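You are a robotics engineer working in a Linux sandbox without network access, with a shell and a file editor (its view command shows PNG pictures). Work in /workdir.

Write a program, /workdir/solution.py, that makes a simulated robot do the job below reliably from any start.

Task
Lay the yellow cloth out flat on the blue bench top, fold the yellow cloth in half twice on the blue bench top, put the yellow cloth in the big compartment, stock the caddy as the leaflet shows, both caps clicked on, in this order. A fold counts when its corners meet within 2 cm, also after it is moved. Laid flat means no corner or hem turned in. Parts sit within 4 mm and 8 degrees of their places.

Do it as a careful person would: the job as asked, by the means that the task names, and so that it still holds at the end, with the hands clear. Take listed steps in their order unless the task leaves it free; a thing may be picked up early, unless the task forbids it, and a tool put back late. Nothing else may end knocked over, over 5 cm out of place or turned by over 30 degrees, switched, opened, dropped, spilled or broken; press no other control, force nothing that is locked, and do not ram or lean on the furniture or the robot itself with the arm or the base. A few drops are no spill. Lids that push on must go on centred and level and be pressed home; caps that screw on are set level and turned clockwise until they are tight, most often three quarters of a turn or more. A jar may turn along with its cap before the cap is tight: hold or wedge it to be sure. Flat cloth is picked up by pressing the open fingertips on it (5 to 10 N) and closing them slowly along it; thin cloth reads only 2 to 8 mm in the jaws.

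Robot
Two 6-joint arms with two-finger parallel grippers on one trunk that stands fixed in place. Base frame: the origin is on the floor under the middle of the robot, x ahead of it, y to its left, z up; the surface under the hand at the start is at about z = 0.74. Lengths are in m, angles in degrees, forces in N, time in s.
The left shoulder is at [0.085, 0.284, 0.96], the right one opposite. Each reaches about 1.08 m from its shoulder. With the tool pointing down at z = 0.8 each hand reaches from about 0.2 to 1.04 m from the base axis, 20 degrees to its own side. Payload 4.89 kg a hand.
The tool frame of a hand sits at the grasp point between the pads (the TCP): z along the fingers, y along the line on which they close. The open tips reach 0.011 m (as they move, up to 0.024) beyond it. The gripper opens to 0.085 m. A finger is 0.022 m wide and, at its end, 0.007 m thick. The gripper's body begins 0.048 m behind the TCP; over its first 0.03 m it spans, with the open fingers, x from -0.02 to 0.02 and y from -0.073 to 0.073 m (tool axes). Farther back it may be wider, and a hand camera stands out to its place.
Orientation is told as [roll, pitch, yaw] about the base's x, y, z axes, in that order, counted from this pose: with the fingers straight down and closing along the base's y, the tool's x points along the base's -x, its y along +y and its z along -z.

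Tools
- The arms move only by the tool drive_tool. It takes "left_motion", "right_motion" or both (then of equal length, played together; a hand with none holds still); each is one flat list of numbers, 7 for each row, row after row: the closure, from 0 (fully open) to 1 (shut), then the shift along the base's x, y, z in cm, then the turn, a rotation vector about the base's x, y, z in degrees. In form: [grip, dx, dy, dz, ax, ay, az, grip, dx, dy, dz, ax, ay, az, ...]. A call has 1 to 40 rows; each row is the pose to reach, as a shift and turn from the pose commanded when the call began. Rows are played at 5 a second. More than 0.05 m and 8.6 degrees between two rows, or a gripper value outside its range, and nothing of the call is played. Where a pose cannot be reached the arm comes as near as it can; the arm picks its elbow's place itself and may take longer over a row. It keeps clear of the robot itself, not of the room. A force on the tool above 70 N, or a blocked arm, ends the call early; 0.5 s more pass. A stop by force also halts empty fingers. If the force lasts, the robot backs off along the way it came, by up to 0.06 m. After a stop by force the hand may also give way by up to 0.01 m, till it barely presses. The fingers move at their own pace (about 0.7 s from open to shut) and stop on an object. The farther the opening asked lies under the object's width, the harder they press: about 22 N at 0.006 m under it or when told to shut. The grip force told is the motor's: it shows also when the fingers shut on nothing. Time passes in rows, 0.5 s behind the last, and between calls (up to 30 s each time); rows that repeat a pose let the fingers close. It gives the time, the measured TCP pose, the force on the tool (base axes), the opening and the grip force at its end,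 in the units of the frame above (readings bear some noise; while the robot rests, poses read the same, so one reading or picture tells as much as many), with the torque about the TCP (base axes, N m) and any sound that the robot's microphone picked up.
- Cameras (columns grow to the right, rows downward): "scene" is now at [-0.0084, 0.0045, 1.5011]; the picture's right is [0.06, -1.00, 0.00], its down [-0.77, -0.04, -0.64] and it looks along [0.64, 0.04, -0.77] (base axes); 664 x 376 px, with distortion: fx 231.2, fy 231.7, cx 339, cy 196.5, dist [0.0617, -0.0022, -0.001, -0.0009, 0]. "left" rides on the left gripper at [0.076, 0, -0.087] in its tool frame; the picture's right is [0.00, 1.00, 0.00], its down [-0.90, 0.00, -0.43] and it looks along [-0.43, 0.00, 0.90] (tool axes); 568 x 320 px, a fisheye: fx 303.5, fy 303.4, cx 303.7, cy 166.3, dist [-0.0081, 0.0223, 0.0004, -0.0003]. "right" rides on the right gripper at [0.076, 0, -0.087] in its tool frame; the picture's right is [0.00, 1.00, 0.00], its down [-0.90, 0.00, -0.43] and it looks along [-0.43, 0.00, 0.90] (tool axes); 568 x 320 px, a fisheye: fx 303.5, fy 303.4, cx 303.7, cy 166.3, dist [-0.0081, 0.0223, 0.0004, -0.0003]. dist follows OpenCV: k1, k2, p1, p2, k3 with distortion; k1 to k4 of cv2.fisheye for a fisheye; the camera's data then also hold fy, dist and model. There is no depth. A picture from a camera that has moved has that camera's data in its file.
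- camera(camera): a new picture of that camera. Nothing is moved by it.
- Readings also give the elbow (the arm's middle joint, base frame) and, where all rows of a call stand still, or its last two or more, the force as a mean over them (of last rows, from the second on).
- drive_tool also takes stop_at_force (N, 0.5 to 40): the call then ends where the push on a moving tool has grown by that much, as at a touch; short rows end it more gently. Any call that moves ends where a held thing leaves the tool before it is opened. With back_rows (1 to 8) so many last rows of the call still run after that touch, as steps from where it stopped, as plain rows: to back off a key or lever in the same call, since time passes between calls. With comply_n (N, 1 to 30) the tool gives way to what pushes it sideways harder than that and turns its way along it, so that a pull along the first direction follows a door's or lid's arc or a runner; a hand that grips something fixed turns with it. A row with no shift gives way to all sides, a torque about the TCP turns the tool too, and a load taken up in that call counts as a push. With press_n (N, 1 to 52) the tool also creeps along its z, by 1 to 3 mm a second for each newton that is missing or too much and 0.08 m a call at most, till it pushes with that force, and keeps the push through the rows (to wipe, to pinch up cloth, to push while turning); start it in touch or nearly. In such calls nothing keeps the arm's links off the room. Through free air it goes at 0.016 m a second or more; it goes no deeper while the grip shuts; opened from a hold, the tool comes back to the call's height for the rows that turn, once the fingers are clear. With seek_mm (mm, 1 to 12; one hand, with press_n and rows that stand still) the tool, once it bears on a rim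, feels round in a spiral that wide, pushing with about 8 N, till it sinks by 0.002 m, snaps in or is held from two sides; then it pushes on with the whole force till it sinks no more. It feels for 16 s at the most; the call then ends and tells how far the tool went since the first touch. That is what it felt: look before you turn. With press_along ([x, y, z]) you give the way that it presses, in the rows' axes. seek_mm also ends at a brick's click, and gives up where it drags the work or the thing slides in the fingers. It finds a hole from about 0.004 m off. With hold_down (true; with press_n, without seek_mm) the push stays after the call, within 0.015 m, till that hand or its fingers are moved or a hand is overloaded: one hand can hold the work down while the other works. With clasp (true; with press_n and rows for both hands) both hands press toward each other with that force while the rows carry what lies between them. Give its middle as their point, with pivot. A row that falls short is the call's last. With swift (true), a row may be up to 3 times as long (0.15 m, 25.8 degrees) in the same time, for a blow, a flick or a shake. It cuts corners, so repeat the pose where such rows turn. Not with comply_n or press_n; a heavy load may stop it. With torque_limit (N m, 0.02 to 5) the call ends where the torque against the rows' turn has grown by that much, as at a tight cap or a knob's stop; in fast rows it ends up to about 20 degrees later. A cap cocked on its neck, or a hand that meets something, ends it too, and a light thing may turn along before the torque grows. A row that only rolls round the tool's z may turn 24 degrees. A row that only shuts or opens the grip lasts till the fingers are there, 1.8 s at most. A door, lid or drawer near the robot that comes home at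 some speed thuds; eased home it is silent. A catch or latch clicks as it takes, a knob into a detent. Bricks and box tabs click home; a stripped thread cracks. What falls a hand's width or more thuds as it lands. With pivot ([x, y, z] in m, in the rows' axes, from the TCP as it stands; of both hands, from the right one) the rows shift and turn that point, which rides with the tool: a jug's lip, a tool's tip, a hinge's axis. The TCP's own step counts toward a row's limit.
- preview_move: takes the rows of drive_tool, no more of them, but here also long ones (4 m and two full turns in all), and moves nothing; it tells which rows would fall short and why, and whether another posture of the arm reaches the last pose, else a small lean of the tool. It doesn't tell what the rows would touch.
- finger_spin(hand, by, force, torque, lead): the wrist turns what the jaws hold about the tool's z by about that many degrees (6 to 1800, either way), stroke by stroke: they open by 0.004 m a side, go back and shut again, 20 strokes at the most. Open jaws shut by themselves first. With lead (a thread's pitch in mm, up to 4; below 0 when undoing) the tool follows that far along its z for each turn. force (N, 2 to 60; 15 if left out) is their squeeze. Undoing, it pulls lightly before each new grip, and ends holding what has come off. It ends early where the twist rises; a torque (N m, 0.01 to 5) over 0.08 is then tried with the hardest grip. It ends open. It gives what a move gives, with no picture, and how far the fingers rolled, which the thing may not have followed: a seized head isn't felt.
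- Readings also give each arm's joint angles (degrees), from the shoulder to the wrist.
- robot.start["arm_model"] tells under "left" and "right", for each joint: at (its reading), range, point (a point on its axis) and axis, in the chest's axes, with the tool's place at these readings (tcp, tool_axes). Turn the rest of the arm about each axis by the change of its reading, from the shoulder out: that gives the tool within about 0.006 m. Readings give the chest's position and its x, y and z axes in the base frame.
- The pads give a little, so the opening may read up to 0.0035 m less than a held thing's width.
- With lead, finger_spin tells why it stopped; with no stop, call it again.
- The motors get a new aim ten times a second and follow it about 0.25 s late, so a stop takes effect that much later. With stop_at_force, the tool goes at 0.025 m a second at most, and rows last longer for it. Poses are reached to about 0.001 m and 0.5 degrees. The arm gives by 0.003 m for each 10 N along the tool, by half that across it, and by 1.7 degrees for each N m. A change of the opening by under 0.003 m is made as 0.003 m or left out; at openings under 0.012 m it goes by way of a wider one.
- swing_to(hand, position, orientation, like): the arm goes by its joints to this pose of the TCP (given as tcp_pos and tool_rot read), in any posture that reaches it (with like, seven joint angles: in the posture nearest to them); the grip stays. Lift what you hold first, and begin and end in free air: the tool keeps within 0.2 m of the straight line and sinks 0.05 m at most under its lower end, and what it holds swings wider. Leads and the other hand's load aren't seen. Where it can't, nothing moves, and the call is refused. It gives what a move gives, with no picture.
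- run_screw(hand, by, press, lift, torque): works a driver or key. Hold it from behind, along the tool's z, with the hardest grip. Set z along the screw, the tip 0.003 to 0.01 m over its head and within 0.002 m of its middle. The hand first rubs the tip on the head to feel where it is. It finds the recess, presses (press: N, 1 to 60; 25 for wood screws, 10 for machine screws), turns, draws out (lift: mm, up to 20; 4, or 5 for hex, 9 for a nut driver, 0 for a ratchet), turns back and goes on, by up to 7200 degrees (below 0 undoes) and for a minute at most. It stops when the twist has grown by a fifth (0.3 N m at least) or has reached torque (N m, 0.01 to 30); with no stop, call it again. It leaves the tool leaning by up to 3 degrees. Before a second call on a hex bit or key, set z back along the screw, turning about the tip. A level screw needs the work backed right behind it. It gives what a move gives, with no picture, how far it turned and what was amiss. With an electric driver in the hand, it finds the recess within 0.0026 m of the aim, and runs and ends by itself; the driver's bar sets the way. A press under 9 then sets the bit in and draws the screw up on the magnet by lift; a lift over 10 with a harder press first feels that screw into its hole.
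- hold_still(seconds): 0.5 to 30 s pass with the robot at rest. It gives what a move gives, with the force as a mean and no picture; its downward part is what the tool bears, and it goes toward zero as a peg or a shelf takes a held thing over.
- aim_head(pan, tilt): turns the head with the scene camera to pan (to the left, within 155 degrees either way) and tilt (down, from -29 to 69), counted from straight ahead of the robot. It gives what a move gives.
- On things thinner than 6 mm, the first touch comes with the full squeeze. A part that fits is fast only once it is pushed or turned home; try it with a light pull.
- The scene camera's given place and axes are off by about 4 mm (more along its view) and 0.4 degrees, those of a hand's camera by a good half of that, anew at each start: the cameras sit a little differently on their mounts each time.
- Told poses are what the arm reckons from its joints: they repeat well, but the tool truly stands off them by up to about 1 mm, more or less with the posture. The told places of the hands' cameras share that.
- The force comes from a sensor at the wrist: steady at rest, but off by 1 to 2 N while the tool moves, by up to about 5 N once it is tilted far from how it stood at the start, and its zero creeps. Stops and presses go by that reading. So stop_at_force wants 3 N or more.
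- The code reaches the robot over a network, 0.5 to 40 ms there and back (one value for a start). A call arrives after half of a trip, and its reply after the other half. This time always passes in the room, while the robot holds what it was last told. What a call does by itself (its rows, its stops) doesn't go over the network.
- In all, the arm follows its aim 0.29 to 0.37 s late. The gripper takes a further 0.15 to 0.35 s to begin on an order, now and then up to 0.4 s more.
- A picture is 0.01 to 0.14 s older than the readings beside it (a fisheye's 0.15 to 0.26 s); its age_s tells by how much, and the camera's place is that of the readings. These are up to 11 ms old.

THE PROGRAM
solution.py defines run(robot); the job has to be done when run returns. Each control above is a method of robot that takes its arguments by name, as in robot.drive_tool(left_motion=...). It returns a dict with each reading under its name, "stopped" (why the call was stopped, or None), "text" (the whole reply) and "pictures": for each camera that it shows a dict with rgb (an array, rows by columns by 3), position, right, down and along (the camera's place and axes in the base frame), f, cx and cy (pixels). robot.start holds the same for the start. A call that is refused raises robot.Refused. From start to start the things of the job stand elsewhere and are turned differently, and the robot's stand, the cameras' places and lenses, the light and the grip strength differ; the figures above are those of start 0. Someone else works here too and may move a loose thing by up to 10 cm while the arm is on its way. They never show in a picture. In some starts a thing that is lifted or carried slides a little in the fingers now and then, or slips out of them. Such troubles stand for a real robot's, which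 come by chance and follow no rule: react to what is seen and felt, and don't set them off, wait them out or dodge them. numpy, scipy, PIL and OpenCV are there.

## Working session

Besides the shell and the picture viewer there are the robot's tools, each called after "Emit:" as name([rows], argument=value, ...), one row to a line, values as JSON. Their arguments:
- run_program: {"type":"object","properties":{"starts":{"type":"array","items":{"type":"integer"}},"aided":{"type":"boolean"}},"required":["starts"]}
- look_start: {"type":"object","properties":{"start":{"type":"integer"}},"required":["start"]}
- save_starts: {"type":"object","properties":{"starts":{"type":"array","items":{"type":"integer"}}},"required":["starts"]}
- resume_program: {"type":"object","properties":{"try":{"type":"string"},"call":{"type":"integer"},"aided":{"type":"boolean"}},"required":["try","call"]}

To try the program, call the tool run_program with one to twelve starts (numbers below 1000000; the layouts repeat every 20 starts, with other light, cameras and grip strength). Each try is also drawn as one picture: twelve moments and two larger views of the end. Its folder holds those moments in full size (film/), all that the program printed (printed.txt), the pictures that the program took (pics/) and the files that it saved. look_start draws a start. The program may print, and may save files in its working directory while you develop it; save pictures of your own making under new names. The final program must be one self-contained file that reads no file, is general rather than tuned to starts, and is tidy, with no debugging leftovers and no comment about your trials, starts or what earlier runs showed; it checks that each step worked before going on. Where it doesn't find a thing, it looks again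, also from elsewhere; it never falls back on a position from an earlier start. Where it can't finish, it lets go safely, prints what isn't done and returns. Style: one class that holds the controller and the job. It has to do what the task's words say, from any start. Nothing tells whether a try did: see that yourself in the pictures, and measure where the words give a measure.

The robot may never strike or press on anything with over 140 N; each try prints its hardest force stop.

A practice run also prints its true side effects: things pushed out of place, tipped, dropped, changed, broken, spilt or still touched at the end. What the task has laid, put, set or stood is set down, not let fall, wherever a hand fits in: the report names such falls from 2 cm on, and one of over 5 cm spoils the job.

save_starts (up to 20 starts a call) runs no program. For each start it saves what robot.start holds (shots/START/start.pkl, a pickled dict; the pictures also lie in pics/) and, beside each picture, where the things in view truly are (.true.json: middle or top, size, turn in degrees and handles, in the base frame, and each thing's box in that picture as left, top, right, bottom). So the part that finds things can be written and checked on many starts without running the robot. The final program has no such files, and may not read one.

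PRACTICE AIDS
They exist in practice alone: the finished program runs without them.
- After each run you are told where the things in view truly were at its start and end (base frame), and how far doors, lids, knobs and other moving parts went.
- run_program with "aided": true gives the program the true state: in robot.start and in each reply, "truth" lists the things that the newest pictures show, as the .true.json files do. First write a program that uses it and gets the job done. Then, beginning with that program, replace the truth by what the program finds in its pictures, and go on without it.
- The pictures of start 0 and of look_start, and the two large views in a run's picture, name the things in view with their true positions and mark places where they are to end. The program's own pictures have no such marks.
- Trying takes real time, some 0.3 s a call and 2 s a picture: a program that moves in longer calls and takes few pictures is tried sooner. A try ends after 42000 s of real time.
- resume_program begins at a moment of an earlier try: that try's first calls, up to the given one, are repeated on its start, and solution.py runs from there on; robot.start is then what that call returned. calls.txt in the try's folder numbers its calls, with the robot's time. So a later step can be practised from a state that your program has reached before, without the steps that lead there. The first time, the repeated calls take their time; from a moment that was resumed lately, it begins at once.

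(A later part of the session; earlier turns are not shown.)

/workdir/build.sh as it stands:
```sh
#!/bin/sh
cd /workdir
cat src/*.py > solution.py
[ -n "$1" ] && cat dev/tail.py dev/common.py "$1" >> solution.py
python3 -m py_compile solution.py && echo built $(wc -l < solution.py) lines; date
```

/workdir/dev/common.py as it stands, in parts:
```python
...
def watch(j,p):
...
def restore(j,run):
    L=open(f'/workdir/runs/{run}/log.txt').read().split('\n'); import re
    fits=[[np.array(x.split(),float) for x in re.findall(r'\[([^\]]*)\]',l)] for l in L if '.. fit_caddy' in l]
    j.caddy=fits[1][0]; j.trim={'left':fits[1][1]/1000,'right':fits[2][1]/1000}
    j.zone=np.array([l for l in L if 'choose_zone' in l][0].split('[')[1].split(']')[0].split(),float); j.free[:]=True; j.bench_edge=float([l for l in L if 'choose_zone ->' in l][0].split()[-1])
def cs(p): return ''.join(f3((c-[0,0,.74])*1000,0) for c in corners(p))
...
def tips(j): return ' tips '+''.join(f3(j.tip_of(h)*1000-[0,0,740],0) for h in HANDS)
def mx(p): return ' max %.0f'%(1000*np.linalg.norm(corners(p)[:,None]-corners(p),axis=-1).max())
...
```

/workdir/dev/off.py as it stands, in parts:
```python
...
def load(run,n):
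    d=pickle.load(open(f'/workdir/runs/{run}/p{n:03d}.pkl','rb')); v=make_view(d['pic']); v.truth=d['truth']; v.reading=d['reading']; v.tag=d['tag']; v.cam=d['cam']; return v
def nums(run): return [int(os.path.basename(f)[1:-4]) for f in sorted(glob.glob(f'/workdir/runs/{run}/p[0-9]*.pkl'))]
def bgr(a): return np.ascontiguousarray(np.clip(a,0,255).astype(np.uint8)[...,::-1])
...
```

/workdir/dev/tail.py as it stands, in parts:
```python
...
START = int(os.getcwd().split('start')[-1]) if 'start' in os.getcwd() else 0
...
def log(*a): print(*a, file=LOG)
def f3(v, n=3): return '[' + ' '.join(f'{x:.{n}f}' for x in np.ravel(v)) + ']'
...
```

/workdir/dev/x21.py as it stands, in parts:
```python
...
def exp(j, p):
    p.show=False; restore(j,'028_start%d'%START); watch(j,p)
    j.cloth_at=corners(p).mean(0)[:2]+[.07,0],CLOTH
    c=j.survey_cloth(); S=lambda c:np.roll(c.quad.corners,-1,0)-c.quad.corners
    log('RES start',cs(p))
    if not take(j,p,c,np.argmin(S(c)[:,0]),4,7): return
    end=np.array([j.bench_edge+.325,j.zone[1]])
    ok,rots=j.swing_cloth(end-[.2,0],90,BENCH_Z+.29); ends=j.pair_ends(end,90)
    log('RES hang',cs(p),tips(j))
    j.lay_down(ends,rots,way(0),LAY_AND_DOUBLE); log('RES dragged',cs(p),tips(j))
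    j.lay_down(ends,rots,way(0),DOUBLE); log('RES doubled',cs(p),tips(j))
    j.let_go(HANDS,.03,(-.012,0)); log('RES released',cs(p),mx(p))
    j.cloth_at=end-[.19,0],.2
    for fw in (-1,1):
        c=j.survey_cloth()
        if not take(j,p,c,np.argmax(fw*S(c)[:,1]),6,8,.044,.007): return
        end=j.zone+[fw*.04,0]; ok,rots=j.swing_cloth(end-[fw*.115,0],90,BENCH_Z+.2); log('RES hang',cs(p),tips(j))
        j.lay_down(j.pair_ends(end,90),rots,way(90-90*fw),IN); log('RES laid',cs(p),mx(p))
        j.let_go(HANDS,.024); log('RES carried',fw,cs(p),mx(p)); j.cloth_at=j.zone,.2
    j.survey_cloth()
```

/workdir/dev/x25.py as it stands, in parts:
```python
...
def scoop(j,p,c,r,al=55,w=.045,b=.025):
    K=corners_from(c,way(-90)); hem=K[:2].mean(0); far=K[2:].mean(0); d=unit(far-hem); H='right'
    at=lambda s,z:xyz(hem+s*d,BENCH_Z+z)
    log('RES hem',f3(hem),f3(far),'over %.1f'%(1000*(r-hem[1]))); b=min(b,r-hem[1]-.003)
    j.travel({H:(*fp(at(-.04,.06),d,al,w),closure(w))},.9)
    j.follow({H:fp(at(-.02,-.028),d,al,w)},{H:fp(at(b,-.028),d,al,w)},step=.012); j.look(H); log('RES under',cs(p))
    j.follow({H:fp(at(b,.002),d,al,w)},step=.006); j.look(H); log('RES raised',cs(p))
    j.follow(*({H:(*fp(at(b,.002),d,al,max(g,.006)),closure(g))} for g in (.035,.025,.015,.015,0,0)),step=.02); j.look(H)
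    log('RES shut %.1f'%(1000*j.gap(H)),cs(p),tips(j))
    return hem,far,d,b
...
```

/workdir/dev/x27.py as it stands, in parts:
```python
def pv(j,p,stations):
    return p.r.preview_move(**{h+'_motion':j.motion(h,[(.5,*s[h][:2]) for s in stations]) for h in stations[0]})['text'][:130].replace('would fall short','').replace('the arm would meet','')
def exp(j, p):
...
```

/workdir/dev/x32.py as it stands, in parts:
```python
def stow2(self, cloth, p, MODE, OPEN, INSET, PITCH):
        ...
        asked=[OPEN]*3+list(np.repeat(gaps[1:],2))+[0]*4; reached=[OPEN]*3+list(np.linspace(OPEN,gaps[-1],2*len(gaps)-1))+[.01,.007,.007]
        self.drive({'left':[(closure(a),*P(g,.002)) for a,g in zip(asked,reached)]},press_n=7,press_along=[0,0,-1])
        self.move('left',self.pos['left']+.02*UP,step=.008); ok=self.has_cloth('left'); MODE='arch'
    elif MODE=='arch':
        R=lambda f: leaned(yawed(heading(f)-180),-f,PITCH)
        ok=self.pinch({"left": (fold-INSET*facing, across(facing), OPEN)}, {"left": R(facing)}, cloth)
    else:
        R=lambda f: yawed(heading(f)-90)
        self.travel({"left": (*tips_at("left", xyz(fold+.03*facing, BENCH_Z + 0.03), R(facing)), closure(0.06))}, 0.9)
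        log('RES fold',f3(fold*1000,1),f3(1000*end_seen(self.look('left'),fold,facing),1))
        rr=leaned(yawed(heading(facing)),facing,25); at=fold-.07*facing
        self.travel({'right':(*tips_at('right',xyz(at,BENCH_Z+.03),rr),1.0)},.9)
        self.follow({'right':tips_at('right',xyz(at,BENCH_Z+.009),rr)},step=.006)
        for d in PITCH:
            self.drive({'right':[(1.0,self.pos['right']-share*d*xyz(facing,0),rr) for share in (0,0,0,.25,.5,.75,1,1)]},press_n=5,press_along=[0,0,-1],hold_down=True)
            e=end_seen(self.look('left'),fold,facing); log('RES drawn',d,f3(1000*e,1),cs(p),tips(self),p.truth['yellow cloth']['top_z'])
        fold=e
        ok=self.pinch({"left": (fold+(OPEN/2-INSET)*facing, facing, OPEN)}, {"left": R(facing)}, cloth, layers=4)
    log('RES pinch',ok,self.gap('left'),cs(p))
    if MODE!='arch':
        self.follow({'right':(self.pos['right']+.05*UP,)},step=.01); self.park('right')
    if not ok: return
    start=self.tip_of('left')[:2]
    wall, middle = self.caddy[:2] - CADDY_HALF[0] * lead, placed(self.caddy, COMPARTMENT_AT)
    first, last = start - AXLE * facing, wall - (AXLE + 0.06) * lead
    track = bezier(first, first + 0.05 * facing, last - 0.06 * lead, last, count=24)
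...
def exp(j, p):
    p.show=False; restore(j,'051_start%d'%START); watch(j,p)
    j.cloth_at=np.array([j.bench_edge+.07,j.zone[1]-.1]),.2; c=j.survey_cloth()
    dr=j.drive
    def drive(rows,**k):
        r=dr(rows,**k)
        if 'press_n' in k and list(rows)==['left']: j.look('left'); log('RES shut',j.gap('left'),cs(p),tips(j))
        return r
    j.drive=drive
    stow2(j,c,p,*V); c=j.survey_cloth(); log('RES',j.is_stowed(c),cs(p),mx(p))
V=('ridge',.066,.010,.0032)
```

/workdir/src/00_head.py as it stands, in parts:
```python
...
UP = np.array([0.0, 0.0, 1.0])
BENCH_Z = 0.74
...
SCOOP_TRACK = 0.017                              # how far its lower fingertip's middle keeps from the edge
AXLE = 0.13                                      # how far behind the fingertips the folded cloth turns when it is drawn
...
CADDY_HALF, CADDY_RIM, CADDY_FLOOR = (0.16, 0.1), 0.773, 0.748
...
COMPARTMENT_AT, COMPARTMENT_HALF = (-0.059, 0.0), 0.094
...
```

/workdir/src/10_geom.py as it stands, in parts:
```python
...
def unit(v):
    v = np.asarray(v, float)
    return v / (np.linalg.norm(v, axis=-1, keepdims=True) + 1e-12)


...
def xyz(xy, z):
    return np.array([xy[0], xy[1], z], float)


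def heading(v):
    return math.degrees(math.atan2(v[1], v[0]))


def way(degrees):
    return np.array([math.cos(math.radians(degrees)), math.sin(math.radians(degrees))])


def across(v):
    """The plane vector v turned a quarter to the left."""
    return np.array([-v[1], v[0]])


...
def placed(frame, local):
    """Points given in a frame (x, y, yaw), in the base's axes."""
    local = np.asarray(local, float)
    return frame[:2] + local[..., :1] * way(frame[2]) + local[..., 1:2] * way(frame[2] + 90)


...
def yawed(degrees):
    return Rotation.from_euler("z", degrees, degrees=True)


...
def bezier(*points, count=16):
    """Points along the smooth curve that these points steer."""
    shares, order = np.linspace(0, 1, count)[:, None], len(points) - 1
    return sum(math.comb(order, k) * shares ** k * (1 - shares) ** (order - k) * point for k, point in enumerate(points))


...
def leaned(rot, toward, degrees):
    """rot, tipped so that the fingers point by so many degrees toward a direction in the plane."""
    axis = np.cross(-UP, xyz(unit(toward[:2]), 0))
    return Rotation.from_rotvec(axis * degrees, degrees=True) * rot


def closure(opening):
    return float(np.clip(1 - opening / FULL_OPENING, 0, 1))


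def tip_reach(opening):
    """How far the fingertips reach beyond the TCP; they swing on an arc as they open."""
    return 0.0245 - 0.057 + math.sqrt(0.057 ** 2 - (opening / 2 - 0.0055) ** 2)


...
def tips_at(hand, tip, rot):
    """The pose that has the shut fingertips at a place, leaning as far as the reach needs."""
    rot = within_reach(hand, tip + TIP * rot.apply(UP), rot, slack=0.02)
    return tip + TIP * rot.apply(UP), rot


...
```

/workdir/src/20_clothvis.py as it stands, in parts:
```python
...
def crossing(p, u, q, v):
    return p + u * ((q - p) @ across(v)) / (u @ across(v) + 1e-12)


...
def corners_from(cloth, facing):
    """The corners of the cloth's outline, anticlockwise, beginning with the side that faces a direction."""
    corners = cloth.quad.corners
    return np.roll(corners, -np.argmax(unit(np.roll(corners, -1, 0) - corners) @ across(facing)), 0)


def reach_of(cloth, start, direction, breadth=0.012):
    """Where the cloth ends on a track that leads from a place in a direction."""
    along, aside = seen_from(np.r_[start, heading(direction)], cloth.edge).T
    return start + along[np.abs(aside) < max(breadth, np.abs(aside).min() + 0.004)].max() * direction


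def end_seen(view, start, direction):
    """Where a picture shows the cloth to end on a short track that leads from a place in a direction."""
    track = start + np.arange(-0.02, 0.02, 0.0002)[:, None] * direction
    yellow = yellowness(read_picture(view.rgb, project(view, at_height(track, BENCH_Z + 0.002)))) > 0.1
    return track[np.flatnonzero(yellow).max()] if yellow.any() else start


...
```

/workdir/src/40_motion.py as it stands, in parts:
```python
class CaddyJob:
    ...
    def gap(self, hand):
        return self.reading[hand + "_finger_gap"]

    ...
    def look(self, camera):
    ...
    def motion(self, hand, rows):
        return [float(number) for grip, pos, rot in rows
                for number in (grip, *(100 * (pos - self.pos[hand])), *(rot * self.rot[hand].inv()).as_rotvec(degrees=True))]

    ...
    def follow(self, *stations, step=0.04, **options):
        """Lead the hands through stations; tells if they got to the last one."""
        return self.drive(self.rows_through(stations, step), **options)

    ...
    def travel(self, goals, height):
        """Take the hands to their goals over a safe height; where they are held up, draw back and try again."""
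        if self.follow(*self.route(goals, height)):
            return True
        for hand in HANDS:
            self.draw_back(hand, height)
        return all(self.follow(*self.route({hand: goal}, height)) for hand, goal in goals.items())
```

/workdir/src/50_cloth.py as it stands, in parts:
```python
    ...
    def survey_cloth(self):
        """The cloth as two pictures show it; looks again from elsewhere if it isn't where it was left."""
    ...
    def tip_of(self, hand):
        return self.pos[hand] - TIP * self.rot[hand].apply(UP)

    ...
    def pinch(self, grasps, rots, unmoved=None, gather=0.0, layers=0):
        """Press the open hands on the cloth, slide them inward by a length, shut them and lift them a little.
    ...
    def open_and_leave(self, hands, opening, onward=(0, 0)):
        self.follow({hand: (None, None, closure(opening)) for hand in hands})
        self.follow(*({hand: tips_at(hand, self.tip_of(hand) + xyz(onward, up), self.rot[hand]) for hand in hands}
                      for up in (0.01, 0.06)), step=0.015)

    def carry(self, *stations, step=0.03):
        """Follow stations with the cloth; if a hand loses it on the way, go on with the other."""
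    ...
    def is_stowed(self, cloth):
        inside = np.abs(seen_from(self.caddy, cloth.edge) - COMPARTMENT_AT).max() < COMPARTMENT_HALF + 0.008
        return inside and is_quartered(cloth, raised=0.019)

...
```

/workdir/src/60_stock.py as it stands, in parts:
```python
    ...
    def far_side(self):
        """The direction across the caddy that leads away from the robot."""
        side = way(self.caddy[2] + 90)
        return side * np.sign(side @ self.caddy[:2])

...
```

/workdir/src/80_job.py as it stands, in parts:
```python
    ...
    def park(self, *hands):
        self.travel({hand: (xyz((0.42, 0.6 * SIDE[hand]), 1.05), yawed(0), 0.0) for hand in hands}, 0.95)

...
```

View /workdir/tmp/a.png

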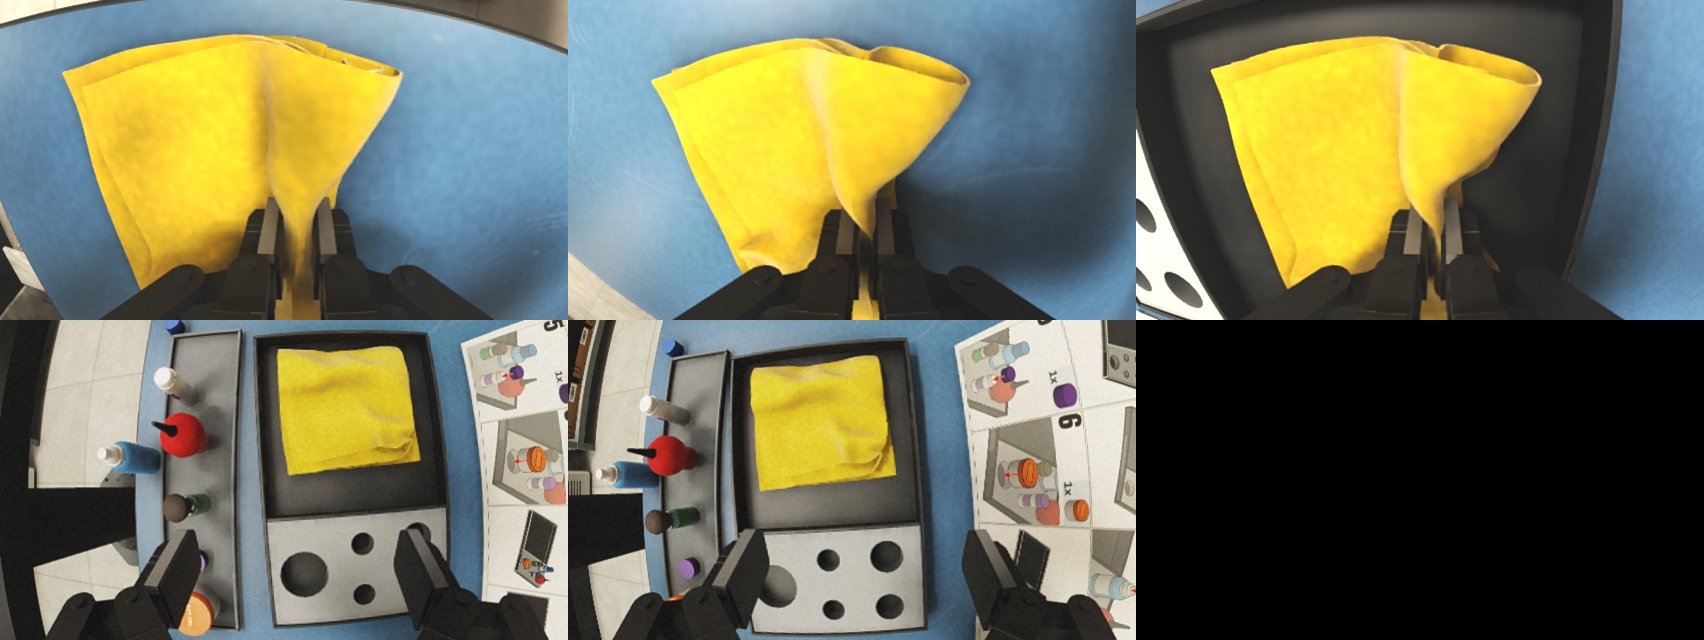

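```bash
cd /workdir
python3 - <<'E'
s=open('/workdir/dev/x32.py').read()
i=s.index('''        self.travel({"left": (*tips_at("left", xyz(fold+.03'''); j=s.index("        ok=self.pinch({\"left\": (fold+(OPEN/2")
s=s[:i]+s[j:].replace('cloth, layers=4)','cloth, layers=3); MODE="arch"')
s=s.replace("V=('ridge',.066,.010,.0032)","V=('face',.066,.060,0)")
open('/workdir/dev/x32.py','w').write(s)
open('/workdir/dev/pm2.py','w').write('''# pm2.py RUN_start first cols : pictures of a run from the first-th on
exec(open('/workdir/dev/off.py').read())
run=sys.argv[1]; ns=nums(run)[int(sys.argv[2]):]; C=int(sys.argv[3])
ims=[cv2.resize(bgr(load(run,n).rgb),None,fx=.8,fy=.8,interpolation=cv2.INTER_AREA) for n in ns]; ims+=[ims[0]*0]*(-len(ims)%C)
cv2.imwrite('/workdir/tmp/a.png',np.vstack([np.hstack(ims[k:k+C]) for k in range(0,len(ims),C)]))
''')
E
./build.sh dev/x32.py
```

```text
built 1977 lines
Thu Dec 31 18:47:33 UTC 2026
```

Emit:
resume_program(try="051_start107", call=189, aided=true)

```text
start 107: the program ran to its end; ended at 472 s after 25 calls; force stops 0; side effects: none; picture: runs/058_start107/film.png
truly, at the start (base frame, m): yellow cloth middle [0.619, -0.31, 0.76], its own corners [[0.517, -0.328, 0.741], [0.61, -0.303, 0.741], [0.72, -0.212, 0.741], [0.568, -0.352, 0.767]], 19% lying open; blue bench top top [0.78, 0.17, 0.74], turned -90.0 degrees; big compartment top [0.639, 0.164, 0.748], turned -86.0 degrees; cleaning caddy middle [0.644, 0.105, 0.756], turned -86.0 degrees; spray bottle middle [0.404, 0.121, 0.79], turned -128.0 degrees; dust puffer middle [0.468, 0.142, 0.8], turned -90.0 degrees; gel pot middle [0.468, -0.046, 0.766], turned -90.0 degrees; key brush middle [0.474, 0.072, 0.785], turned 29.0 degrees; swab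 tube middle [0.455, 0.195, 0.783], turned -55.0 degrees; spray cap middle [0.425, 0.293, 0.752], turned 72.0 degrees; swab tube cap middle [0.468, 0.007, 0.752], turned -90.0 degrees; caddy leaflet middle [0.906, 0.078, 0.873], turned -85.0 degrees; stock tray middle [0.468, 0.1, 0.746], turned -90.0 degrees
truly, at the end (base frame, m): yellow cloth middle [0.637, 0.166, 0.755], its own corners [[0.583, 0.088, 0.761], [0.581, 0.103, 0.761], [0.591, 0.067, 0.751], [0.582, 0.091, 0.75]], 25% lying open; blue bench top top [0.78, 0.17, 0.74], turned -90.0 degrees; big compartment top [0.639, 0.164, 0.748], turned -86.0 degrees; cleaning caddy middle [0.644, 0.105, 0.756], turned -86.0 degrees; spray bottle middle [0.404, 0.121, 0.79], turned -128.0 degrees; dust puffer middle [0.468, 0.142, 0.8], turned -90.0 degrees; gel pot middle [0.468, -0.046, 0.766], turned -90.0 degrees; key brush middle [0.474, 0.072, 0.785], turned 29.0 degrees; swab tube middle [0.455, 0.195, 0.783], turned -55.0 degrees; spray cap middle [0.425, 0.293, 0.752], turned 72.0 degrees; swab tube cap middle [0.468, 0.007, 0.752], turned -90.0 degrees; caddy leaflet middle [0.906, 0.078, 0.873], turned -85.0 degrees; stock tray middle [0.468, 0.1, 0.746], turned -90.0 degrees
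```

```bash
cd /workdir && grep -E "RES|survey_cloth ->|STOP|pinch<|stow2|Error" runs/058_start107/log.txt | cut -c1-170; python3 dev/pm2.py 058_start107 3 3
```

```text
  > survey_cloth -> 0.26 [153 151 148 149] wavy 1.5 blunt 3.2 | [8 10 10 11 10 2] z[10 11 1 2] open 0.26
#7 t426.3 park<stow2 R[0.4202 -0.6001 1.0503][0 -0 0] F[-0.1 -0.1 -0.2] T[0.01 0.00 0.00] g85.1/0 
#8 t431.0 pinch<stow2 L[0.4651 -0.3673 0.8090][-3 -0 4] F[0.3 0.4 0.3] T[-0.05 0.05 -0.01] g66.6/0 
#9 t432.0 pinch<stow2 L[0.4655 -0.3666 0.7741][-3 -0 4] F[-0.1 0.0 -0.8] T[0.01 0.01 0.02] g66.6/0 
#10 t433.2 pinch<stow2 L[0.4653 -0.3666 0.7613][-3 -0 4] F[0.2 -0.2 0.4] T[0.03 0.05 0.00] g66.6/0 
#11 camera left pinch<stow2
#12 t441.9 pinch<stow2 L[0.4676 -0.3960 0.7674][-4 -0 4] F[0.1 2.4 7.1] T[-0.01 0.05 0.01] g9.0/24 
#13 camera left pinch<stow2
RES shut 0.009 [405 -500 10][409 -493 10][406 -494 1][404 -494 2]  tips [468 -398 1][420 -600 286]
#14 t444.1 pinch<stow2 L[0.4682 -0.3974 0.7886][0 0 4] F[0.0 -0.1 -0.3] T[0.00 0.02 -0.02] g3.8/26 
RES pinch True 0.0038 [406 -502 11][410 -491 11][406 -497 1][405 -497 2]
#15 t450.0 stow2 L[0.6644 -0.2818 0.7855][-1 -6 -41] F[-0.6 -0.8 -0.3] T[0.09 -0.05 0.05] g3.8/26 
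#16 camera left stow2
RES mid 0.0038 [551 -329 11][562 -322 11][553 -326 1][553 -325 2]  max 14
#17 t458.6 stow2 L[0.6460 0.0635 0.8193][0 0 4] F[0.1 -1.1 -0.8] T[0.15 0.02 -0.07] g3.8/25 
#18 t461.9 stow2 L[0.6351 0.2028 0.7824][0 0 4] F[-0.3 -0.6 1.4] T[0.00 -0.02 -0.04] g3.8/26 
#19 camera left stow2
RES end 0.0038 [583 89 21][581 104 21][591 67 11][582 91 10]  max 40
#20 t463.1 open_and_leave<stow2 L[0.6350 0.2028 0.7824][0 -0 4] F[0.2 -0.2 -0.2] T[0.03 0.02 -0.01] g30.1/0 
#21 t464.8 open_and_leave<stow2 L[0.6349 0.2028 0.8417][0 -0 4] F[-0.1 0.1 -0.2] T[0.00 -0.02 -0.02] g30.1/0 
  > survey_cloth -> 0.28 [171 152 150 149] wavy 2.9 blunt 6.2 | [15 25 11 39 16 26] z[21 21 11 10] open 0.25
RES False [583 88 21][581 103 21][591 67 11][582 91 10]  max 39
```

View /workdir/tmp/a.png

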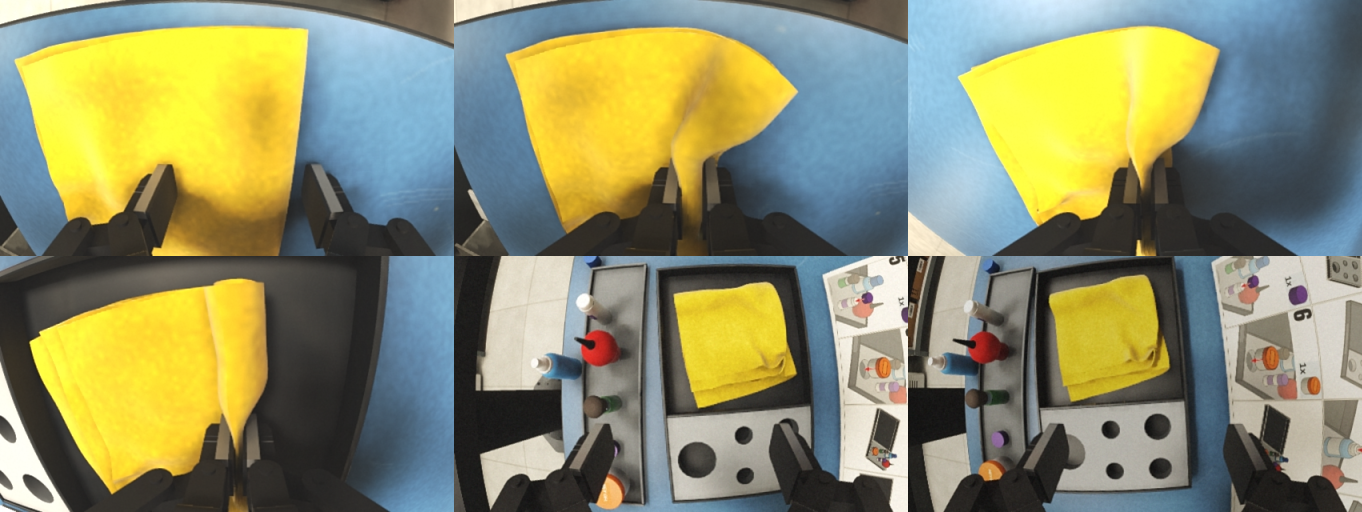

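```bash
cd /workdir
cat > dev/x33.py <<'E'
def shovel(tip, facing, opening, lean=45):
    rot = leaned(yawed(heading(facing) - 90), -facing, lean)
    return tip + rot.apply([0, -opening / 2, tip_reach(max(opening, 0.011))]), rot, closure(opening if opening>.01 else 0)
def pv(j,p,stations):
    return p.r.preview_move(**{h+'_motion':j.motion(h,[(.5,*s[h][:2]) for s in stations]) for h in stations[0]})['text'][:200].replace('would fall short','').replace('the arm would meet','')
def stow2(self, cloth, p):
    corners = corners_from(cloth, way(90))
    along=unit(corners[0]-corners[1]); facing=across(along); lead=across(self.far_side())
    fold = reach_of(cloth, corners.mean(0), facing)
    shift=np.array([min(self.bench_edge-.024-corners[1][0],0),0]); log('RES shift',f3(shift*1000,0))
    rr=leaned(yawed(heading(facing)),facing,20); at=fold-.08*facing+.02*along
    P=lambda up:(*tips_at('right',xyz(at,BENCH_Z+up),rr),closure(.04))
    self.travel({'right':P(.04)},.9); self.follow({'right':P(.009)},step=.006)
    n=max(math.ceil(-shift[0]/.003),1)
    self.drive({'right':[(closure(.04),self.pos['right']+share*xyz(shift,0),self.rot['right']) for share in [0,0,0,*np.linspace(0,1,n+1),1]]},press_n=6,press_along=[0,0,-1],hold_down=True)
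    fold=fold+shift
    hem=crossing(fold,along,np.array([self.bench_edge-SCOOP_TRACK,0]),way(90))
    O=.045
    for e,y in ((.28,-.33),(.28,-.25),(.28,-.17),(.33,-.35),(.43,-.35)):
        log('RES pv',e,y,pv(self,p,[{'left':shovel(xyz((e-.017,y),BENCH_Z+up),way(97),O)} for up in (.1,.03,-.02)]))
    self.travel({'left':shovel(xyz(fold+.014*facing,BENCH_Z+.03),facing,O)},.9)
    v=self.look('left'); seen=end_seen(v,fold,facing); log('RES dragged',f3(1000*(seen-fold),1),f3(1000*(end_seen(v,fold-.045*along,facing)-fold+.045*along),1),cs(p),tips(self))
    hem=hem+seen-fold; fold=seen
    path=[xyz(hem+a*facing,BENCH_Z+up) for a,up in ((.012,.03),(.012,-.02),(-.013,-.02),(-.013,.007))]
    self.follow(*({'left':shovel(t,facing,O)} for t in path),step=.006); self.look('left'); log('RES under',cs(p))
    end=xyz(fold-.013*facing,BENCH_Z+.007)
    self.follow({'left':shovel(end,facing,O)},step=.005); self.look('left'); log('RES slid',cs(p))
    self.follow(*({'left':shovel(end+.004*UP,facing,g,40)} for g in (.035,.025,.015,.015,.006,.006)),step=.02); self.look('left'); log('RES shut',self.gap('left'),cs(p))
    self.follow({'right':(self.pos['right']+.05*UP,)},step=.01); self.park('right')
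    R=lambda f: yawed(heading(f)-90)
    start=self.tip_of('left')[:2]
    self.follow({'left':tips_at('left',xyz(start,BENCH_Z+.018),R(facing))},step=.012); self.look('left'); log('RES up',self.gap('left'),cs(p),mx(p))
    wall, middle = self.caddy[:2] - CADDY_HALF[0] * lead, placed(self.caddy, COMPARTMENT_AT)
    first, last = start - AXLE * facing, wall - (AXLE + 0.06) * lead
    track = bezier(first, first + 0.05 * facing, last - 0.06 * lead, last, count=24)
    ways = np.vstack([unit(track[2:] - track[:-2]), lead])
    bend = track[1:] + AXLE * ways
    heights = np.interp((wall - bend) @ lead, (0.06, 0.14), (CADDY_RIM + 0.035, BENCH_Z + 0.022))
    way_ = [*np.c_[bend, heights], xyz(wall + 0.05 * lead, CADDY_RIM + 0.03), xyz(middle - 0.03 * lead, CADDY_RIM + 0.015),
            xyz(middle + 0.04 * lead, CADDY_FLOOR + 0.018), xyz(middle + 0.06 * lead, CADDY_FLOOR + 0.01)]
    S=[{"left": tips_at("left", tip, R(forward))} for tip, forward in itertools.zip_longest(way_, ways, fillvalue=lead)]
    self.carry(*S, step=0.012); self.look('left'); log('RES end',self.gap('left'),cs(p),mx(p))
    self.open_and_leave(["left"], 0.024)
    self.cloth_at = middle, 0.2
def exp(j, p):
    p.show=False; restore(j,'051_start%d'%START); watch(j,p)
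    j.cloth_at=np.array([j.bench_edge+.07,j.zone[1]-.1]),.2; c=j.survey_cloth()
    stow2(j,c,p); c=j.survey_cloth(); log('RES',j.is_stowed(c),cs(p),mx(p))
E
./build.sh dev/x33.py
```

```text
built 1976 lines
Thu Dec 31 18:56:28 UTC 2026
```

Emit:
resume_program(try="051_start107", call=189, aided=true)

```text
start 107: the program ran to its end; ended at 489 s after 36 calls; force stops 0; side effects: none; picture: runs/059_start107/film.png
truly, at the start (base frame, m): yellow cloth middle [0.619, -0.31, 0.76], its own corners [[0.517, -0.328, 0.741], [0.61, -0.303, 0.741], [0.72, -0.212, 0.741], [0.568, -0.352, 0.767]], 19% lying open; blue bench top top [0.78, 0.17, 0.74], turned -90.0 degrees; big compartment top [0.639, 0.164, 0.748], turned -86.0 degrees; cleaning caddy middle [0.644, 0.105, 0.756], turned -86.0 degrees; spray bottle middle [0.404, 0.121, 0.79], turned -128.0 degrees; dust puffer middle [0.468, 0.142, 0.8], turned -90.0 degrees; gel pot middle [0.468, -0.046, 0.766], turned -90.0 degrees; key brush middle [0.474, 0.072, 0.785], turned 29.0 degrees; swab tube middle [0.455, 0.195, 0.783], turned -55.0 degrees; spray cap middle [0.425, 0.293, 0.752], turned 72.0 degrees; swab tube cap middle [0.468, 0.007, 0.752], turned -90.0 degrees; caddy leaflet middle [0.906, 0.078, 0.873], turned -85.0 degrees; stock tray middle [0.468, 0.1, 0.746], turned -90.0 degrees
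truly, at the end (base frame, m): yellow cloth middle [0.637, 0.175, 0.752], its own corners [[0.574, 0.096, 0.757], [0.575, 0.101, 0.758], [0.576, 0.1, 0.749], [0.575, 0.099, 0.751]], 26% lying open; blue bench top top [0.78, 0.17, 0.74], turned -90.0 degrees; big compartment top [0.639, 0.164, 0.748], turned -86.0 degrees; cleaning caddy middle [0.644, 0.105, 0.756], turned -86.0 degrees; spray bottle middle [0.404, 0.121, 0.79], turned -128.0 degrees; dust puffer middle [0.468, 0.142, 0.8], turned -90.0 degrees; gel pot middle [0.468, -0.046, 0.766], turned -90.0 degrees; key brush middle [0.474, 0.072, 0.785], turned 29.0 degrees; swab tube middle [0.455, 0.195, 0.783], turned -55.0 degrees; spray cap middle [0.425, 0.293, 0.752], turned 72.0 degrees; swab tube cap middle [0.468, 0.007, 0.752], turned -90.0 degrees; caddy leaflet middle [0.906, 0.078, 0.873], turned -85.0 degrees; stock tray middle [0.468, 0.1, 0.746], turned -90.0 degrees
```

```bash
cd /workdir && grep -E "RES|survey_cloth ->|STOP|pinch<|stow2|Error" runs/059_start107/log.txt | cut -c1-220; python3 dev/pm2.py 059_start107 3 4
```

```text
  > survey_cloth -> 0.26 [153 150 148 149] wavy 1.5 blunt 3.1 | [8 10 10 11 10 2] z[10 11 1 2] open 0.26
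RES shift [-33 0]
#7 t429.2 stow2 R[0.4894 -0.4274 0.8024][-0 -20 94] F[0.8 0.9 -0.1] T[-0.10 0.10 0.07] g40.3/0 
#8 t431.0 stow2 R[0.4891 -0.4275 0.7714][-0 -20 94] F[0.1 1.3 0.0] T[-0.18 -0.01 0.03] g40.3/0 
#9 t435.5 stow2 R[0.4574 -0.4276 0.7674][-0 -20 94] F[2.3 1.6 5.2] T[-0.13 -0.01 0.05] g40.6/1  right_still pressing with: 6
RES pv 0.28 -0.33 left hand : row 1, 2, 3 (row 1:  the other arm; short by 0.059 m and 5.0 degrees; another posture of the arm reaches the last pose)
RES pv 0.28 -0.25 every row is in reach
RES pv 0.28 -0.17 every row is in reach
RES pv 0.33 -0.35 left hand : row 1 (row 1:  the other arm; short by 0.021 m and 2.0 degrees; another posture of the arm reaches the last pose)
RES pv 0.43 -0.35 every row is in reach
#10 t440.2 stow2 L[0.4301 -0.3271 0.8017][-45 -0 4] F[-0.6 -2.3 -0.2] T[0.19 -0.03 0.14] g45.1/0  right_still pressing with: 6
#11 camera left stow2
RES dragged [0.2 -2.8] [0.1 -1.2] [373 -495 11][376 -488 12][375 -490 -1][373 -489 0]  tips [431 -344 44][457 -419 3]
#12 t447.0 stow2 L[0.3646 -0.3610 0.7789][-45 -0 4] F[-0.3 -1.7 -1.1] T[0.03 0.00 0.08] g45.1/0  right_still pressing with: 6
#13 camera left stow2
RES under [373 -495 12][376 -488 12][375 -490 -1][373 -489 1]
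#14 t450.5 stow2 L[0.4325 -0.3563 0.7788][-45 -0 4] F[-0.6 -1.8 -0.3] T[0.14 -0.02 0.12] g45.1/0  right_still pressing with: 6
#15 camera left stow2
RES slid [373 -495 11][376 -488 11][374 -490 -1][373 -489 1]
#16 t452.3 stow2 L[0.4313 -0.3437 0.7724][-40 -0 4] F[-0.1 -3.8 -0.7] T[0.08 -0.01 0.08] g6.1/26  right_still pressing with: 6
#17 camera left stow2
RES shut 0.0061 [371 -493 11][375 -486 12][373 -488 -1][372 -488 0]
#18 t454.2 stow2 R[0.4564 -0.4273 0.8149][-0 -20 94] F[0.3 1.2 -1.4] T[-0.08 0.03 0.02] g40.0/0 
#19 t458.4 park<stow2 R[0.4198 -0.5995 1.0492][0 0 0] F[-0.5 0.9 -0.3] T[-0.12 -0.06 0.02] g85.1/0 
#20 t460.1 stow2 L[0.4320 -0.3584 0.7829][0 -0 4] F[-0.2 -0.5 0.5] T[0.03 -0.02 -0.02] g4.5/26 
#21 camera left stow2
RES up 0.0045 [367 -479 10][370 -471 11][370 -474 -4][369 -473 -3]  max 15
#22 t468.8 stow2 L[0.7331 -0.1882 0.7895][0 -3 -41] F[0.0 -0.4 -0.3] T[0.05 0.00 0.02] g4.5/26 
#23 t477.4 stow2 L[0.6372 0.1829 0.7966][0 -0 4] F[0.3 -0.2 -0.5] T[0.03 0.06 -0.05] g4.5/26 
#24 t478.8 stow2 L[0.6344 0.2222 0.7840][0 -0 4] F[0.6 -0.8 2.9] T[-0.01 0.04 -0.05] g4.5/26 
#25 camera left stow2
RES end 0.0045 [574 97 17][575 101 19][576 100 9][575 99 11]  max 10
#26 t480.1 open_and_leave<stow2 L[0.6341 0.2227 0.7828][0 -0 4] F[-0.3 0.3 0.3] T[-0.02 -0.03 0.02] g24.3/0 
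#27 t481.7 open_and_leave<stow2 L[0.6340 0.2226 0.8424][0 -0 4] F[-0.4 0.0 0.0] T[0.02 -0.04 -0.04] g24.3/0 
  > survey_cloth -> 0.28 [157 155 161 149] wavy 1.7 blunt 5.0 | [5 9 7 9 7 2] z[17 18 9 11] open 0.26
RES True [574 96 17][575 101 18][576 100 9][575 99 11]  max 9
```

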